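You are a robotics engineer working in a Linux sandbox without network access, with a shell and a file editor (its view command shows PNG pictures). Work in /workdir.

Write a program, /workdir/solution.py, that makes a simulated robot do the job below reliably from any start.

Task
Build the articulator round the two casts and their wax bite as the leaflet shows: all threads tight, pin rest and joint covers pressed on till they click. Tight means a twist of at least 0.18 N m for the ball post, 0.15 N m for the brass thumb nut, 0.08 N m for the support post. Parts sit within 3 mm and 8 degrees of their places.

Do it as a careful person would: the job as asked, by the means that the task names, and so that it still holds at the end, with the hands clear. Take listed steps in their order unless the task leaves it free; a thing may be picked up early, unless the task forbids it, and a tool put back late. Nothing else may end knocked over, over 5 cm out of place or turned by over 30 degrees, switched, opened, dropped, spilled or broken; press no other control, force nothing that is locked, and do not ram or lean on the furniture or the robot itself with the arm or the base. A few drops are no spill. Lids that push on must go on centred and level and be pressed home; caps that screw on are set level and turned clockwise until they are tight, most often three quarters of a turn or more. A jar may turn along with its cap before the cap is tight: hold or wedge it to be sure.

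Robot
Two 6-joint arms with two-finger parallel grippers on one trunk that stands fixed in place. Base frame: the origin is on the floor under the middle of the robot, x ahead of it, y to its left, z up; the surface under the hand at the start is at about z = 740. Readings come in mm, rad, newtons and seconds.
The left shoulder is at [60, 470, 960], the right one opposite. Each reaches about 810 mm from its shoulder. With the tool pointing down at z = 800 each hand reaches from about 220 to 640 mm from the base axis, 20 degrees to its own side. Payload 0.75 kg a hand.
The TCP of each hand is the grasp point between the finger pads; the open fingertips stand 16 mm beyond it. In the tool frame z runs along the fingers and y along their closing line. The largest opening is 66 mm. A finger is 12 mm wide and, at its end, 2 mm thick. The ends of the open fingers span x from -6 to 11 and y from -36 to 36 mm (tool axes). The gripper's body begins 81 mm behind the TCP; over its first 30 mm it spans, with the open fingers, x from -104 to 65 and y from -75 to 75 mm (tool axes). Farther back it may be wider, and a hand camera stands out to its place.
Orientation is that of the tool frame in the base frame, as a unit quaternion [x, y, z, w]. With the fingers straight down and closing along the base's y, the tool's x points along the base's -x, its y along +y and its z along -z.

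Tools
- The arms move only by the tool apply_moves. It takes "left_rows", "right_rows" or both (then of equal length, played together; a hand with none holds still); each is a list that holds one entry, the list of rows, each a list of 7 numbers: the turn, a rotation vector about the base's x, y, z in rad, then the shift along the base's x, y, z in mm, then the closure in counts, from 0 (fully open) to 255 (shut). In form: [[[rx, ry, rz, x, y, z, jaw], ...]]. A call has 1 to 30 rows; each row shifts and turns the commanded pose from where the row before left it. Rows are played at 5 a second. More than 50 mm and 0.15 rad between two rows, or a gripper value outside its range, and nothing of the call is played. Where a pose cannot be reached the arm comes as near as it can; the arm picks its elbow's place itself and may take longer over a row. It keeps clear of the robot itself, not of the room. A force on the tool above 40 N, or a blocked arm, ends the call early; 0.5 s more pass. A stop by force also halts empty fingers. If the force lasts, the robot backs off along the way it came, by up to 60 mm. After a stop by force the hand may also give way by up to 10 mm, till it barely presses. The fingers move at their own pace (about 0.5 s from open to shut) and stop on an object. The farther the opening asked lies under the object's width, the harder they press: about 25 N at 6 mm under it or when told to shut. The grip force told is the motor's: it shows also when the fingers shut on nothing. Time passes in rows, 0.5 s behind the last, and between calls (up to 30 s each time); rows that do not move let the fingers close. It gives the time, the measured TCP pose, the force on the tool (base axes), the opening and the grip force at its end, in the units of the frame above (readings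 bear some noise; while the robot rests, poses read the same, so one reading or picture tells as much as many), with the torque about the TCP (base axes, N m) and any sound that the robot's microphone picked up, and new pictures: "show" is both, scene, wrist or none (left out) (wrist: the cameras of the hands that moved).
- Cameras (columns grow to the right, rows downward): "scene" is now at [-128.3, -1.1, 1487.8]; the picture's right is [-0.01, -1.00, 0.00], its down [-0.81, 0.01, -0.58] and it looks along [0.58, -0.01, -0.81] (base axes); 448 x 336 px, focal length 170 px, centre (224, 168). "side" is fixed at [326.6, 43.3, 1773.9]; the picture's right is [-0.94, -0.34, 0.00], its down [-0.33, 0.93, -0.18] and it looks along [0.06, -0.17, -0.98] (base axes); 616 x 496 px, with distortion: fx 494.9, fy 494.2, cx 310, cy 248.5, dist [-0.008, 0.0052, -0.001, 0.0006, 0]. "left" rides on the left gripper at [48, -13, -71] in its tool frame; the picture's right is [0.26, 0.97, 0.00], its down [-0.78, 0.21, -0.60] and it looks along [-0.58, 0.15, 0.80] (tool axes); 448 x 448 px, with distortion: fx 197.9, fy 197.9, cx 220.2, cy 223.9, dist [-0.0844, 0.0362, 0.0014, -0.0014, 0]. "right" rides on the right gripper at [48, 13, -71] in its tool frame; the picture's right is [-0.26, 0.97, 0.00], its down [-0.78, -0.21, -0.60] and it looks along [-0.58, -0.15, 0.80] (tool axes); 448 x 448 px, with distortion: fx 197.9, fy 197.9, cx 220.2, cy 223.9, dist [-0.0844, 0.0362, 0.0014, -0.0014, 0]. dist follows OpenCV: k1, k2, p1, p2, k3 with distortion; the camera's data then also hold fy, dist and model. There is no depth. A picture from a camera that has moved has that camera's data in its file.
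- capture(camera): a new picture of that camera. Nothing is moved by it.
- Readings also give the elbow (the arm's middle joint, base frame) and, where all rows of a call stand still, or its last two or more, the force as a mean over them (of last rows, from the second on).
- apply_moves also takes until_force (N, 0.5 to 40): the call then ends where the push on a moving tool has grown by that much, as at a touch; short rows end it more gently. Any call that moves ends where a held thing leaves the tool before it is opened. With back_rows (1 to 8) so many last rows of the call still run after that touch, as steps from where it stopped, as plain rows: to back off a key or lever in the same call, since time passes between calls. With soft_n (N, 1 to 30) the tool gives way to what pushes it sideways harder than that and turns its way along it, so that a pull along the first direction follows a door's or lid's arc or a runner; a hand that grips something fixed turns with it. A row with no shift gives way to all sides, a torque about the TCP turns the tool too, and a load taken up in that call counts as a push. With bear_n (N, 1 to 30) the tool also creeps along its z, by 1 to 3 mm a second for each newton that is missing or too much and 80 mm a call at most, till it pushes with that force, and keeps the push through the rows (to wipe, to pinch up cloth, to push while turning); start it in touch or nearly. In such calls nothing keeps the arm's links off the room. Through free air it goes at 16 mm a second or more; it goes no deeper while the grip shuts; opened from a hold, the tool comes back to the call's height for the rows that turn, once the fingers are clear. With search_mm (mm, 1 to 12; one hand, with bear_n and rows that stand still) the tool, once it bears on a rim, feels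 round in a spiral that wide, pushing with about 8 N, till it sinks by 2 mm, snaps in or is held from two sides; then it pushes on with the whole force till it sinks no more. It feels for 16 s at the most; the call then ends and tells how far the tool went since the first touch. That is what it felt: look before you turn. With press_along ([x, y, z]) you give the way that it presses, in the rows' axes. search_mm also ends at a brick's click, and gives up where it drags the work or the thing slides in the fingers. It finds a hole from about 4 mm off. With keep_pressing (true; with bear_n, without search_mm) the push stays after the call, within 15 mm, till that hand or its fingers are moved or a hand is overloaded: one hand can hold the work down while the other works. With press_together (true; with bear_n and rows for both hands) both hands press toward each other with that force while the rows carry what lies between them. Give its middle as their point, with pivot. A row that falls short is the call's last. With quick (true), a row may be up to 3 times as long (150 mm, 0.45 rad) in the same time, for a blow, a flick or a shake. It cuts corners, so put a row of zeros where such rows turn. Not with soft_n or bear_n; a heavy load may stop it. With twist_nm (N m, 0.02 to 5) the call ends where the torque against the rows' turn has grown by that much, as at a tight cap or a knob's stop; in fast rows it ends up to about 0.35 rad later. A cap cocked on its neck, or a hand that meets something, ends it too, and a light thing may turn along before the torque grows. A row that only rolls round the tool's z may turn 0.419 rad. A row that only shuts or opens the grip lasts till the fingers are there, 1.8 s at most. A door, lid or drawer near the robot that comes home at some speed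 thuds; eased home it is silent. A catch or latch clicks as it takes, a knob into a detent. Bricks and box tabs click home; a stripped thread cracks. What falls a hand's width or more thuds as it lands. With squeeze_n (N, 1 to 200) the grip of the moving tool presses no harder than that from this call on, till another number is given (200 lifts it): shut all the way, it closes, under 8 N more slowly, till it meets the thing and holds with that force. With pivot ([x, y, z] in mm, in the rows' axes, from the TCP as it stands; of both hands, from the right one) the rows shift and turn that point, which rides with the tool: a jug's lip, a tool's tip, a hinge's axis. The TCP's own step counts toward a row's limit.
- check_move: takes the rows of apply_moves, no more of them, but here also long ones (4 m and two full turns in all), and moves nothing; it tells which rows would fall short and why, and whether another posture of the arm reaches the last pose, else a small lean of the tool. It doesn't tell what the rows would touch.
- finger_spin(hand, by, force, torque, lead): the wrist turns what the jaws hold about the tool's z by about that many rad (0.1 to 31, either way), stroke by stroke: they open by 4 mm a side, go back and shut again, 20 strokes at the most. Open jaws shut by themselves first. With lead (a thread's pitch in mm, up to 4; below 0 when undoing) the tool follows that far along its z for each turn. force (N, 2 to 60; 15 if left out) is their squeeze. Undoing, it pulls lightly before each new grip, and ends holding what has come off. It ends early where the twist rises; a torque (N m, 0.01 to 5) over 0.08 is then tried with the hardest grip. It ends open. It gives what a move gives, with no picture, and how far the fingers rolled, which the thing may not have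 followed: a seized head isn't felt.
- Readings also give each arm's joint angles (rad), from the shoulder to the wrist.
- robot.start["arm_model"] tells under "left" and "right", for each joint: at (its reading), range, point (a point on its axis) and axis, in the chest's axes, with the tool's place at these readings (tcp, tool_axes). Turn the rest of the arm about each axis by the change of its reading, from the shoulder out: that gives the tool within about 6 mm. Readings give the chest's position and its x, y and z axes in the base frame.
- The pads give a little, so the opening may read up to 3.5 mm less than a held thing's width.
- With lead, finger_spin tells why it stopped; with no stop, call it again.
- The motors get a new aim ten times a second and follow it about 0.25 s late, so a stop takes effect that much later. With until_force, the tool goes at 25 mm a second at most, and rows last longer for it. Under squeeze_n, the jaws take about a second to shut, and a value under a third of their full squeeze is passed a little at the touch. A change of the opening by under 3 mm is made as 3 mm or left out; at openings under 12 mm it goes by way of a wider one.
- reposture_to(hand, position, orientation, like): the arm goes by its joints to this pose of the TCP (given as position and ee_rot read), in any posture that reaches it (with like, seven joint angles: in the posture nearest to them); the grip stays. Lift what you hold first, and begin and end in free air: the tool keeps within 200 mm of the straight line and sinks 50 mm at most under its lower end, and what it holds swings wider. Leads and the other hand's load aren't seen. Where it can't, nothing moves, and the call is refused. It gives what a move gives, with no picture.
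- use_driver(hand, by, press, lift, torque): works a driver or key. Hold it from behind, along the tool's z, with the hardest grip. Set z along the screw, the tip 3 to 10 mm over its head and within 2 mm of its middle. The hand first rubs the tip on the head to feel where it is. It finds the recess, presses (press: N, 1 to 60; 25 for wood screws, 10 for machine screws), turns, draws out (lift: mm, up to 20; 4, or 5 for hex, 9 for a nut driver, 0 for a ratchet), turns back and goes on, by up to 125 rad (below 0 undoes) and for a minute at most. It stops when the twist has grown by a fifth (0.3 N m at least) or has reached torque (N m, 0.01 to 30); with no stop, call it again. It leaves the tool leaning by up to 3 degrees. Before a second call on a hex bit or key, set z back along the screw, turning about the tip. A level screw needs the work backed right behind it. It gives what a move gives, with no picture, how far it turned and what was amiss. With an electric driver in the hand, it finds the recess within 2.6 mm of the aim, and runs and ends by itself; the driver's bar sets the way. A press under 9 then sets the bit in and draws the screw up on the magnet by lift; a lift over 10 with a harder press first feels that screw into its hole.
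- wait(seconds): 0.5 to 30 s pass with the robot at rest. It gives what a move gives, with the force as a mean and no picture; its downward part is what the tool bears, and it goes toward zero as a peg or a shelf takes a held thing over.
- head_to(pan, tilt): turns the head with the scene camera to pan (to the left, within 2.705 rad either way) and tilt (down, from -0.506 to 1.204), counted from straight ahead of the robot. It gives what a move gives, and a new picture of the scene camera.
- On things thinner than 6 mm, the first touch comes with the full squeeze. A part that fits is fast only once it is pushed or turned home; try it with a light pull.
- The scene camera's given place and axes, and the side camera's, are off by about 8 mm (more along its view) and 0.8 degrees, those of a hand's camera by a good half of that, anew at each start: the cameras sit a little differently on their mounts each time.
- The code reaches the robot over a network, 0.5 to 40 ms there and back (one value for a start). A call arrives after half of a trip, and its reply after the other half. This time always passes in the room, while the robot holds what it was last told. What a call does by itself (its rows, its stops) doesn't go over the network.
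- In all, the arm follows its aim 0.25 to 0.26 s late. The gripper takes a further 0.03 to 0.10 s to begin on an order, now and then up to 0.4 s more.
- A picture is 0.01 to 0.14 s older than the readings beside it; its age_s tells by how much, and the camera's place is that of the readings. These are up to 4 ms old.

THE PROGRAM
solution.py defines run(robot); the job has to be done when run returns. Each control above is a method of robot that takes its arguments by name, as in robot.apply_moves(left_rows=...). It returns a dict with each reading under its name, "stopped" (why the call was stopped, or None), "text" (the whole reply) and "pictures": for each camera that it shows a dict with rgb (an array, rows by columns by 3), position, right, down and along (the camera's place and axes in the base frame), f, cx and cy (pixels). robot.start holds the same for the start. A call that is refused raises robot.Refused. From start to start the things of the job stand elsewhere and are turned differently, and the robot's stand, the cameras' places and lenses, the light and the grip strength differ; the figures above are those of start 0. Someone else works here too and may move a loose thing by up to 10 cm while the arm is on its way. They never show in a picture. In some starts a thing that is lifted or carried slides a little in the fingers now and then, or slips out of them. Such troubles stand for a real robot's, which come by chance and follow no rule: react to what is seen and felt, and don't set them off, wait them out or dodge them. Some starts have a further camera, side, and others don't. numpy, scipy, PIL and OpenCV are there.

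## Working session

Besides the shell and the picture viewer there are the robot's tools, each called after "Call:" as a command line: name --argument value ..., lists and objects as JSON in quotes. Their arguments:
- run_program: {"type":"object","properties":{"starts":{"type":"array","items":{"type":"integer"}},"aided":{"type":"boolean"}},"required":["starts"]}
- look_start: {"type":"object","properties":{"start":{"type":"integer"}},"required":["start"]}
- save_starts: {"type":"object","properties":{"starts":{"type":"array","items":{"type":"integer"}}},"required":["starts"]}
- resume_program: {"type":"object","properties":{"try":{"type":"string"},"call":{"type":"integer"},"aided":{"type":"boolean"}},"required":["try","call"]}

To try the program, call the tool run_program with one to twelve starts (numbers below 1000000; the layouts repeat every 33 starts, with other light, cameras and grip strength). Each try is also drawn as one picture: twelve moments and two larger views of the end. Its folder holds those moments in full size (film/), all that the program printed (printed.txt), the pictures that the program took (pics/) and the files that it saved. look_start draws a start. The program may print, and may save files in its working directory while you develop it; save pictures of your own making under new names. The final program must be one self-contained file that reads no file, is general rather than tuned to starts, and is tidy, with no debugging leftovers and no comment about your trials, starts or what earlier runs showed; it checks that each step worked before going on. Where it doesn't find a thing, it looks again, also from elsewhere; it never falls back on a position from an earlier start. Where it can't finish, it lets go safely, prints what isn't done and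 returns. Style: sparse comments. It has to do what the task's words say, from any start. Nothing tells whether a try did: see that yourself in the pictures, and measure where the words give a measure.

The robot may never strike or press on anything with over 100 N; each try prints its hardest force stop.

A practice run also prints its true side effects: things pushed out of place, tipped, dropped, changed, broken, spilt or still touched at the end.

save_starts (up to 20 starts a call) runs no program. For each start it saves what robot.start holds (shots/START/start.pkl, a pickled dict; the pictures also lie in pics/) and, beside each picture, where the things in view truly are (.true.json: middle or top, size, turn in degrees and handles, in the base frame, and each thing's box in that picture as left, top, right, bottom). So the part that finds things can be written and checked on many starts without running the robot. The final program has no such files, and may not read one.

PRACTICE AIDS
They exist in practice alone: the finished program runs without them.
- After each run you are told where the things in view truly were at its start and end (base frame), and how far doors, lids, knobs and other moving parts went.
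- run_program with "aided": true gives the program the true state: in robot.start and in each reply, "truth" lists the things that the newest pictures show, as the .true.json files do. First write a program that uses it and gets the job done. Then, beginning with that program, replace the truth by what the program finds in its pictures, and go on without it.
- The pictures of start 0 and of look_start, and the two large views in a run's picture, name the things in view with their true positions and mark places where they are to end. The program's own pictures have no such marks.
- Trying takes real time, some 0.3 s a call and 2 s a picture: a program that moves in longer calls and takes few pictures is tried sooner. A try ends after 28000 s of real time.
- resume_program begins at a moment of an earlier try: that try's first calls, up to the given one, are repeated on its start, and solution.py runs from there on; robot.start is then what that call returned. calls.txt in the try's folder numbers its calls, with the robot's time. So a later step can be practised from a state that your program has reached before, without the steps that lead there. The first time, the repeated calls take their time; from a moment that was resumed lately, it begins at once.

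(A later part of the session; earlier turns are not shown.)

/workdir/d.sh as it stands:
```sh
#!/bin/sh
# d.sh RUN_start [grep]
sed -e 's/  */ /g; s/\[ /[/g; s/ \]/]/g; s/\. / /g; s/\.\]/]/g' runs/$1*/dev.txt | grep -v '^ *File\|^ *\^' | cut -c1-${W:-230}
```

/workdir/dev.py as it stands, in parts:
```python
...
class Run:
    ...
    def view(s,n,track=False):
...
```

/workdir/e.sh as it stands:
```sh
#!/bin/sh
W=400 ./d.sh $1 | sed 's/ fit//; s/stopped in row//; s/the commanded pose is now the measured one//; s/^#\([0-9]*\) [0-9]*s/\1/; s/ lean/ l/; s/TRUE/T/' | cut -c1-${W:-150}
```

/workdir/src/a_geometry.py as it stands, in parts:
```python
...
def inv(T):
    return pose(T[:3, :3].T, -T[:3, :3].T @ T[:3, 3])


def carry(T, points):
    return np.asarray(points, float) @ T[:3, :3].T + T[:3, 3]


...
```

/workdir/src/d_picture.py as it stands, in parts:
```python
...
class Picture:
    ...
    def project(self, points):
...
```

Call:
run_program --starts '[0,10,11,12]' --aided true

```text
start 0: the program ran to its end; ended at 561 s after 157 calls; force stops 0; side effects: none; picture: runs/025_start0/film.png
truly, at the start (base frame, mm): articulator base middle [575.0, -168.0, 794.0], turned -101.0 degrees; pillar middle [528.0, 185.0, 781.0], turned -90.0 degrees; pillar middle [476.0, 185.0, 781.0], turned -90.0 degrees; cross bar middle [418.0, -68.0, 746.0], turned -103.0 degrees; green mounting plate middle [346.0, -400.0, 747.0], turned -73.0 degrees; plaster block middle [565.0, -309.0, 751.0], turned -69.0 degrees; lower cast middle [479.0, -413.0, 752.0], turned -87.0 degrees; wax bite middle [384.0, -313.0, 745.0], turned -85.0 degrees; upper cast middle [468.0, -312.0, 754.0], turned -117.0 degrees; plaster block middle [496.0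, -498.0, 751.0], turned -101.0 degrees; red mounting plate middle [573.0, -403.0, 756.0], turned -106.0 degrees; upper arm middle [635.0, 57.0, 751.0], turned -97.0 degrees; guide pin middle [579.0, 186.0, 812.0], turned -90.0 degrees; ball post middle [336.0, -96.0, 758.0], turned -83.0 degrees; ball post middle [407.0, -192.0, 758.0], turned -97.0 degrees; pin rest middle [340.0, -211.0, 748.0], turned -96.0 degrees
truly, at the end (base frame, mm): articulator base middle [575.0, -168.0, 794.0], turned -101.0 degrees; pillar middle [436.0, 66.0, 750.0], turned 33.0 degrees; pillar middle [501.0, 399.0, 750.0], turned 73.0 degrees; cross bar middle [418.0, -68.0, 746.0], turned -103.0 degrees; green mounting plate middle [346.0, -400.0, 747.0], turned -73.0 degrees; plaster block middle [565.0, -309.0, 751.0], turned -69.0 degrees; lower cast middle [479.0, -413.0, 752.0], turned -87.0 degrees; wax bite middle [384.0, -313.0, 745.0], turned -85.0 degrees; upper cast middle [468.0, -312.0, 754.0], turned -117.0 degrees; plaster block middle [496.0, -498.0, 751.0], turned -101.0 degrees; red mounting plate middle [573.0, -403.0, 756.0], turned -106.0 degrees; upper arm middle [635.0, 57.0, 751.0], turned -97.0 degrees; guide pin middle [863.0, 351.0, 746.0], turned -153.0 degrees; ball post middle [381.0, -81.0, 750.0], turned -66.0 degrees; ball post middle [458.0, -148.0, 750.0], turned -14.0 degrees; pin rest middle [351.0, -211.0, 748.0], turned -97.0 degrees

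start 10: the program ran to its end; ended at 721 s after 235 calls; force stops 0; side effects: none; picture: runs/025_start10/film.png
truly, at the start (base frame, mm): articulator base middle [497.0, -148.0, 794.0], turned -85.0 degrees; pillar middle [528.0, 185.0, 781.0], turned -90.0 degrees; pillar middle [476.0, 185.0, 781.0], turned -90.0 degrees; cross bar middle [438.0, 45.0, 746.0], turned -56.0 degrees; green mounting plate middle [376.0, -419.0, 747.0], turned -70.0 degrees; plaster block middle [583.0, -326.0, 751.0], turned -94.0 degrees; lower cast middle [487.0, -421.0, 752.0], turned -94.0 degrees; wax bite middle [392.0, -320.0, 745.0], turned -80.0 degrees; upper cast middle [491.0, -297.0, 754.0], turned -71.0 degrees; plaster block middle [470.0, -534.0, 751.0], turned -92.0 degrees; red mounting plate middle [604.0, -433.0, 756.0], turned -67.0 degrees; upper arm middle [603.0, 42.0, 751.0], turned -87.0 degrees; guide pin middle [579.0, 186.0, 812.0], turned -90.0 degrees; ball post middle [337.0, -67.0, 758.0], turned -62.0 degrees; ball post middle [375.0, -156.0, 758.0], turned -93.0 degrees; pin rest middle [362.0, -235.0, 748.0], turned -75.0 degrees
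truly, at the end (base frame, mm): articulator base middle [497.0, -148.0, 794.0], turned -85.0 degrees; pillar middle [528.0, 185.0, 781.0], turned -94.0 degrees; pillar middle [476.0, 185.0, 781.0], turned -73.0 degrees; cross bar middle [438.0, 45.0, 746.0], turned -56.0 degrees; green mounting plate middle [376.0, -419.0, 747.0], turned -70.0 degrees; plaster block middle [583.0, -326.0, 751.0], turned -94.0 degrees; lower cast middle [487.0, -421.0, 752.0], turned -94.0 degrees; wax bite middle [392.0, -320.0, 745.0], turned -80.0 degrees; upper cast middle [491.0, -297.0, 754.0], turned -71.0 degrees; plaster block middle [470.0, -534.0, 751.0], turned -92.0 degrees; red mounting plate middle [600.0, -433.0, 756.0], turned -68.0 degrees; upper arm middle [603.0, 42.0, 751.0], turned -87.0 degrees; guide pin middle [719.0, 159.0, 746.0], turned -102.0 degrees; ball post middle [288.0, -77.0, 750.0], turned -87.0 degrees; ball post middle [318.0, -203.0, 753.0], turned -38.0 degrees; pin rest middle [340.0, -242.0, 748.0], turned -74.0 degrees

start 11: the program ran to its end; ended at 615 s after 187 calls; force stops 0; side effects: none; picture: runs/025_start11/film.png
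truly, at the start (base frame, mm): articulator base middle [526.0, -152.0, 794.0], turned -86.0 degrees; pillar middle [528.0, 185.0, 781.0], turned -90.0 degrees; pillar middle [476.0, 185.0, 781.0], turned -90.0 degrees; cross bar middle [357.0, 19.0, 746.0], turned -86.0 degrees; green mounting plate middle [336.0, -420.0, 747.0], turned -99.0 degrees; plaster block middle [579.0, -315.0, 751.0], turned -94.0 degrees; lower cast middle [479.0, -376.0, 752.0], turned -73.0 degrees; wax bite middle [333.0, -296.0, 745.0], turned -83.0 degrees; upper cast middle [451.0, -289.0, 754.0], turned -92.0 degrees; plaster block middle [481.0, -559.0, 751.0], turned -80.0 degrees; red mounting plate middle [588.0, -444.0, 756.0], turned -119.0 degrees; upper arm middle [535.0, 28.0, 751.0], turned -89.0 degrees; guide pin middle [579.0, 186.0, 812.0], turned -90.0 degrees; ball post middle [322.0, -86.0, 758.0], turned -90.0 degrees; ball post middle [395.0, -133.0, 758.0], turned -83.0 degrees; pin rest middle [338.0, -220.0, 748.0], turned -104.0 degrees
truly, at the end (base frame, mm): articulator base middle [526.0, -152.0, 794.0], turned -86.0 degrees; pillar middle [528.0, 185.0, 781.0], turned -93.0 degrees; pillar middle [476.0, 185.0, 781.0], turned -89.0 degrees; cross bar middle [357.0, 19.0, 746.0], turned -86.0 degrees; green mounting plate middle [336.0, -420.0, 747.0], turned -99.0 degrees; plaster block middle [579.0, -315.0, 751.0], turned -94.0 degrees; lower cast middle [479.0, -376.0, 752.0], turned -73.0 degrees; wax bite middle [333.0, -296.0, 745.0], turned -83.0 degrees; upper cast middle [451.0, -289.0, 754.0], turned -92.0 degrees; plaster block middle [481.0, -559.0, 751.0], turned -80.0 degrees; red mounting plate middle [588.0, -444.0, 756.0],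 turned -119.0 degrees; upper arm middle [535.0, 28.0, 751.0], turned -89.0 degrees; guide pin middle [580.0, 184.0, 812.0], turned -102.0 degrees; ball post middle [300.0, -131.0, 750.0], turned 11.0 degrees; ball post middle [406.0, -129.0, 750.0], turned -29.0 degrees; pin rest middle [333.0, -215.0, 748.0], turned -103.0 degrees
no plan cover

start 12: the program ran to its end; ended at 618 s after 181 calls; force stops 0; side effects: none; picture: runs/025_start12/film.png
truly, at the start (base frame, mm): articulator base middle [480.0, -196.0, 794.0], turned -95.0 degrees; pillar middle [528.0, 185.0, 781.0], turned -90.0 degrees; pillar middle [476.0, 185.0, 781.0], turned -90.0 degrees; cross bar middle [366.0, 12.0, 746.0], turned -105.0 degrees; green mounting plate middle [383.0, -434.0, 747.0], turned -95.0 degrees; plaster block middle [563.0, -327.0, 751.0], turned -88.0 degrees; lower cast middle [479.0, -416.0, 752.0], turned -99.0 degrees; wax bite middle [354.0, -327.0, 745.0], turned -76.0 degrees; upper cast middle [473.0, -337.0, 754.0], turned -87.0 degrees; plaster block middle [466.0, -535.0, 751.0], turned -80.0 degrees; red mounting plate middle [591.0, -451.0, 756.0], turned -104.0 degrees; upper arm middle [509.0, 10.0, 751.0], turned -106.0 degrees; guide pin middle [579.0, 186.0, 812.0], turned -90.0 degrees; ball post middle [355.0, -95.0, 758.0], turned -90.0 degrees; ball post middle [325.0, -147.0, 758.0], turned -83.0 degrees; pin rest middle [332.0, -232.0, 748.0], turned -82.0 degrees
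truly, at the end (base frame, mm): articulator base middle [480.0, -196.0, 794.0], turned -95.0 degrees; pillar middle [528.0, 185.0, 781.0], turned -89.0 degrees; pillar middle [476.0, 185.0, 781.0], turned -81.0 degrees; cross bar middle [365.0, 13.0, 746.0], turned -106.0 degrees; green mounting plate middle [383.0, -434.0, 747.0], turned -95.0 degrees; plaster block middle [563.0, -327.0, 751.0], turned -88.0 degrees; lower cast middle [479.0, -416.0, 752.0], turned -99.0 degrees; wax bite middle [354.0, -327.0, 745.0], turned -76.0 degrees; upper cast middle [473.0, -337.0, 754.0], turned -87.0 degrees; plaster block middle [466.0, -535.0, 751.0], turned -80.0 degrees; red mounting plate middle [591.0, -451.0, 756.0], turned -104.0 degrees; upper arm middle [509.0, 10.0, 751.0], turned -106.0 degrees; guide pin middle [581.0, 183.0, 812.0], turned -90.0 degrees; ball post middle [394.0, 18.0, 750.0], turned -14.0 degrees; ball post middle [338.0, -118.0, 758.0], turned -83.0 degrees; pin rest middle [333.0, -232.0, 748.0], turned -82.0 degrees
```

```bash
cd /workdir; for s in 0 10 11 12; do echo == $s;  W=140 ./e.sh 025_start$s | grep 'DROPPED\|STOP.*heard\|CHECK' | sed 's/the .* slipped out//; s/DROPPED//'; done; cat > t20.py <<'E'
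from dev import *
import re
out=[]
for s in (0,10,11,12):
    r=Run(f'025_start{s}');ns=[l[0] for l in r.L][-7:]
    out.append(np.hstack([r.view(n).picture.rgb.astype(np.uint8)[::-1,::-1][100:] for n in (ns[0],ns[1],ns[4],ns[5])]))
cv2.imwrite('v/a.png',np.vstack(out)[:,:,::-1])
E
python t20.py
```

```text
== 0
CHECKPOINT surveyed call 12
20  pillar 0.89 W[472.9 183.1 740] y-85.8 t0.0 T[477 185 746] y-99 t0 0  True
32  pillar 0.12 W[504.5 167.4 740] y-87.2 t0.0 T[528 185 746] y-90 t0 35  False
43  pillar 0.07 W[523.2 183.6 740] y-87.8 t0.0 T[436 66 715] y33 t90 0  False
51  pin 0.89 W[581.4 184.4 740] y-97.8 t0.1 T[582 185 746.5] y-81 t3 0  True
62  pin 0.05 W[610.9 170.3 740] y-99.0 t0.0 T[863 351 680.5] y-153 t88 35  False
77  support 0.07 W[638.4 -450.7 740] y-89.3 t0.0 0  False
86  ball 0.89 W[410.9 -201.1 740] y-83.6 t0.0 T[412 -198 740] y-97 t0 0  True
97  ball 0.69 W[452.9 -157.2 740] y-85.4 t0.0 T[458 -148 732] y-14 t112 35  True
105  ball 0.71 W[370.2 -86.3 740] y-99.8 t0.0 T[381 -81 732] y-66 t112 0  True
116  ball 0.64 W[370.2 -86.3 740] y-99.2 t0.0 T[381 -81 732] y-66 t112 35 the ball could not be gripped True
125  cover 1.0 W[691.3 -368.1 740] y-90.8 t0.0 0  True
132  cover 0.97 W[702.7 -323.5 740] y-92.7 t0.0 0  True
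141  nut 0.73 W[387 -495.8 740] y-86.3 t0.0 0  True
148  rest 1.0 W[347.3 -214.6 740] y-93.1 t0.0 T[351 -211 739.9] y-97 t0 0  True
CHECKPOINT dropped call 148
CHECKPOINT dropped call 157
== 10
CHECKPOINT surveyed call 12
20  pillar 0.87 W[477.5 188 740] y-89.7 t0.0 T[476 185 746] y-73 t0 0  True
38  pillar 0.77 W[478.2 187.9 740.1] y-92.6 t0.1 T[476 185 746] y-73 t0 35 the pillar could not be gripped True
46  pillar 0.92 W[530 189 740] y-92.0 t0.0 T[528 185 746] y-94 t0 0  True
62  pillar 0.83 W[530.4 189.3 740.1] y-95.4 t0.2 T[528 185 746] y-94 t0 35 the pillar could not be gripped True
71  pin 0.84 W[585.2 185.6 740] y-96.6 t0.1 T[582 183 746.5] y-105 t4 0  True
 #93 apply_moves {} STOP None ['heard: thud']
97  pin 0.06 W[616.7 172.6 740] y-88.1 t0.0 T[719 159 680.5] y-102 t88 35  False
111  support 0.85 W[671.7 -426.5 740] y-93.1 t0.0 0  True
125  support 0.14 W[683.8 -422.6 740] y-93.0 t0.0 35  False
155  ball 0.0 W[370.8 -161.9 740] y-87.8 t0.0 T[332 -213 735] y-38 t90 0  False
179  ball None W[337.2 -64.1 740] y-78.6 t0.0 T[288 -77 732] y-87 t114 0  False
199  cover 0.58 W[658.6 -230.9 740] y-82.0 t0.0 0  True
211  cover 0.75 W[603.2 -275.2 740] y-88.5 t0.0 0  True
219  nut 0.82 W[363.6 -511.4 740] y-85.3 t0.0 0  True
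226  rest 0.98 W[341.6 -241.5 740] y-91.0 t0.0 T[340 -242 739.9] y-74 t0 0  True
CHECKPOINT dropped call 226
CHECKPOINT dropped call 235
== 11
CHECKPOINT surveyed call 12
19  pillar 0.86 W[474.4 182.6 740] y-84.9 t0.0 T[476 185 746] y-89 t0 0  True
36  pillar 0.81 W[475.3 182.3 740.1] y-80.4 t0.1 T[476 185 746] y-89 t0 35 the pillar could not be gripped True
44  pillar 0.81 W[526.8 183.6 740] y-92.1 t0.0 T[528 185 746] y-93 t0 0  True
60  pillar 0.71 W[527.7 183.9 740.1] y-89.9 t0.1 T[528 185 746] y-93 t0 35 the pillar could not be gripped True
69  pin 0.94 W[579.4 182.8 740] y-93.3 t0.0 T[580 184 746.5] y-102 t0 0  True
90  pin 0.83 W[579 182.3 740.5] y-102.2 t0.3 T[580 184 746.5] y-102 t0 35 the pin could not be gripped True
103  support 0.88 W[686.2 -499.5 740] y-88.3 t0.0 0  True
116  support 0.07 W[699.3 -500.6 740] y-87.0 t0.0 35  False
131  ball None W[319.8 -90.2 740] y-92.8 t0.0 T[300 -131 732] y11 t112 0  False
144  ball 0.67 W[409.1 -125.6 740] y-97.9 t0.0 T[406 -129 732] y-29 t112 0  True
155  ball 0.56 W[408.9 -125.5 740] y-85.5 t0.0 T[406 -129 732] y-29 t112 35 the ball could not be gripped True
163  cover 0.99 W[651.3 -373.5 740] y-88.1 t0.0 0  True
171  nut 0.83 W[451.8 -480 740] y-85.0 t0.0 0  True
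178  rest 1.0 W[331.1 -217.1 740] y-90.7 t0.0 T[333 -215 739.9] y-103 t0 0  True
CHECKPOINT dropped call 178
CHECKPOINT dropped call 187
== 12
CHECKPOINT surveyed call 12
19  pillar 0.87 W[478 183.1 740] y-84.1 t0.0 T[476 185 746] y-81 t0 0  True
37  pillar 0.68 W[479.1 182.1 740.1] y-80.4 t0.1 T[476 185 746] y-81 t0 35 the pillar could not be gripped True
45  pillar 0.82 W[530 183.3 740] y-88.6 t0.0 T[528 185 746] y-89 t0 0  True
64  pillar 0.75 W[530.6 183.5 740.2] y-86.5 t0.1 T[528 185 746] y-89 t0 35 the pillar could not be gripped True
72  pin 0.81 W[585.6 179.9 740] y-100.9 t0.1 T[581 183 746.5] y-90 t3 0  True
83  pin 0.69 W[586.4 181.2 740.1] y-103.4 t0.2 T[581 183 746.5] y-90 t3 35 the pin could not be gripped True
95  support 0.08 W[537.8 -556.3 740] y-95.3 t0.0 0  False
105  ball 0.79 W[360.3 -99.6 740] y-95.5 t0.0 T[360 -98 740] y-90 t0 0  True
116  ball 0.0 W[362.6 -87.1 740] y-98.6 t0.0 T[325 -147 740] y-83 t0 35  False
124  ball 0.78 W[318.2 -142.8 740] y-95.9 t0.0 T[319 -140 740] y-83 t0 0  True
136  ball 0.9 W[336.6 -121.7 740] y-111.3 t0.0 T[338 -118 740] y-83 t0 35  True
147  cover 0.75 W[551.2 -465.7 740] y-93.5 t0.0 0  True
156  cover 0.85 W[587.2 -287.9 740] y-90.6 t0.0 0  True
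165  nut 0.75 W[365.5 -508.2 740] y-95.2 t0.0 0  True
172  rest 0.99 W[332.6 -236.3 740] y-90.4 t0.0 T[333 -232 739.9] y-82 t0 0  True
CHECKPOINT dropped call 172
CHECKPOINT dropped call 181
```

View /workdir/v/a.png

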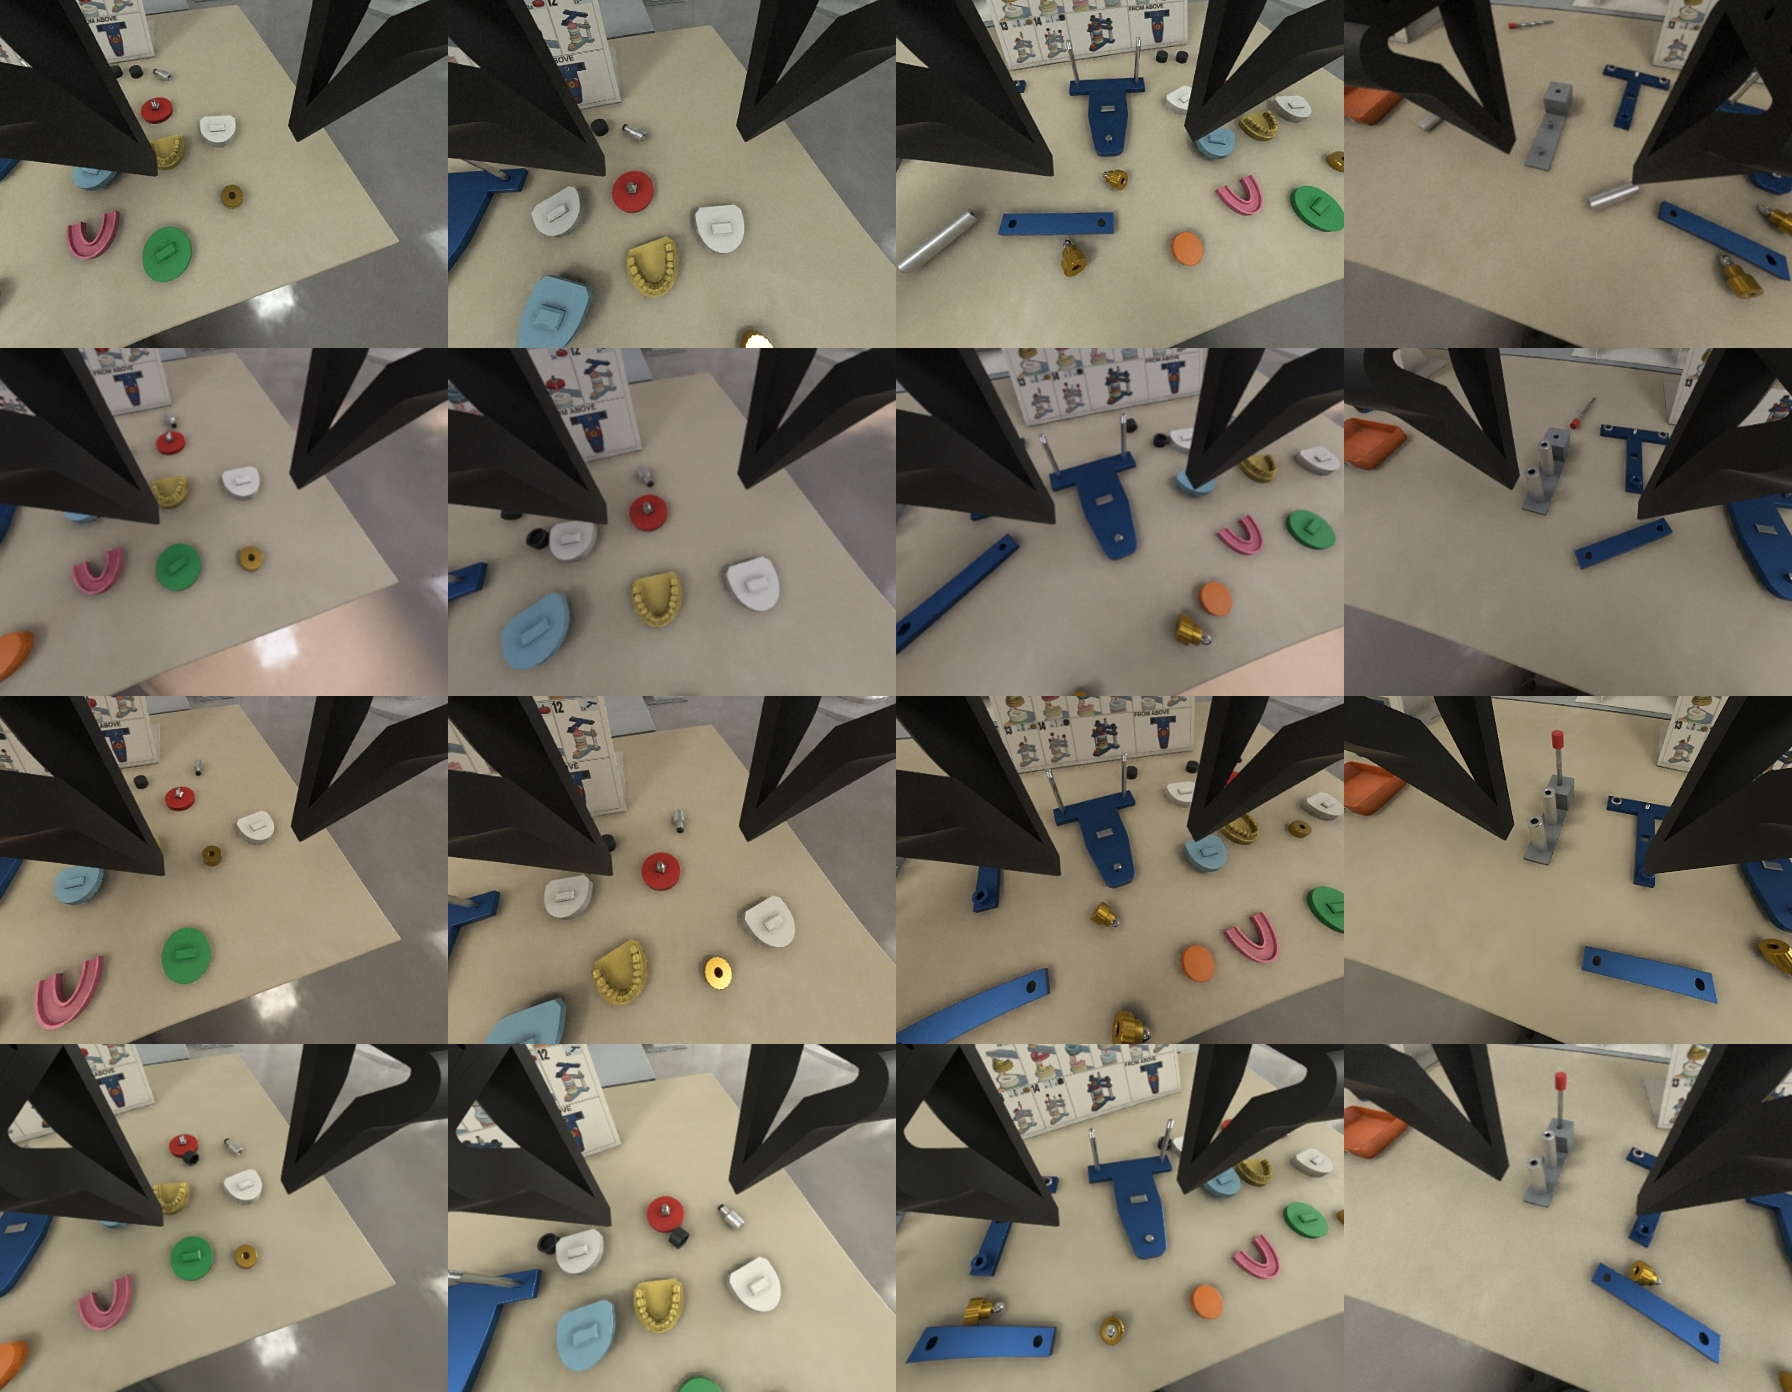

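```bash
cd /workdir; cat > t20.py <<'E'
from dev import *
out=[]
def cut(s,n,p,h=45):
    r=Run(f'025_start{s}');n=[l[0] for l in r.L if l[0]<=n][-1];v=r.view(n);c=v.picture.project(carry(inv(v.camera),[*p,750])).astype(int)
    im=np.pad(v.picture.rgb,((h,h),(h,h),(0,0)))[c[1]:c[1]+2*h,c[0]:c[0]+2*h][::-1,::-1]
    out.append(cv2.resize((255*(im/255)**.7).astype(np.uint8),(360,360),interpolation=cv2.INTER_CUBIC))
for a in [(0,106,(375,-83)),(0,108,(375,-83)),(11,145,(408,-127)),(0,72,(645,-440)),(12,91,(560,-550)),(10,199,(658,-230)),(10,211,(603,-275)),(12,147,(551,-465)),(12,156,(587,-288)),(0,132,(702,-323))]:
    try:cut(*a)
    except Exception as e: print(a,e);out.append(np.zeros((360,360,3),np.uint8))
cv2.imwrite('v/a.png',np.vstack([np.hstack(out[:5]),np.hstack(out[5:])])[:,:,::-1])
E
python t20.py
```

```text
(no output)
```

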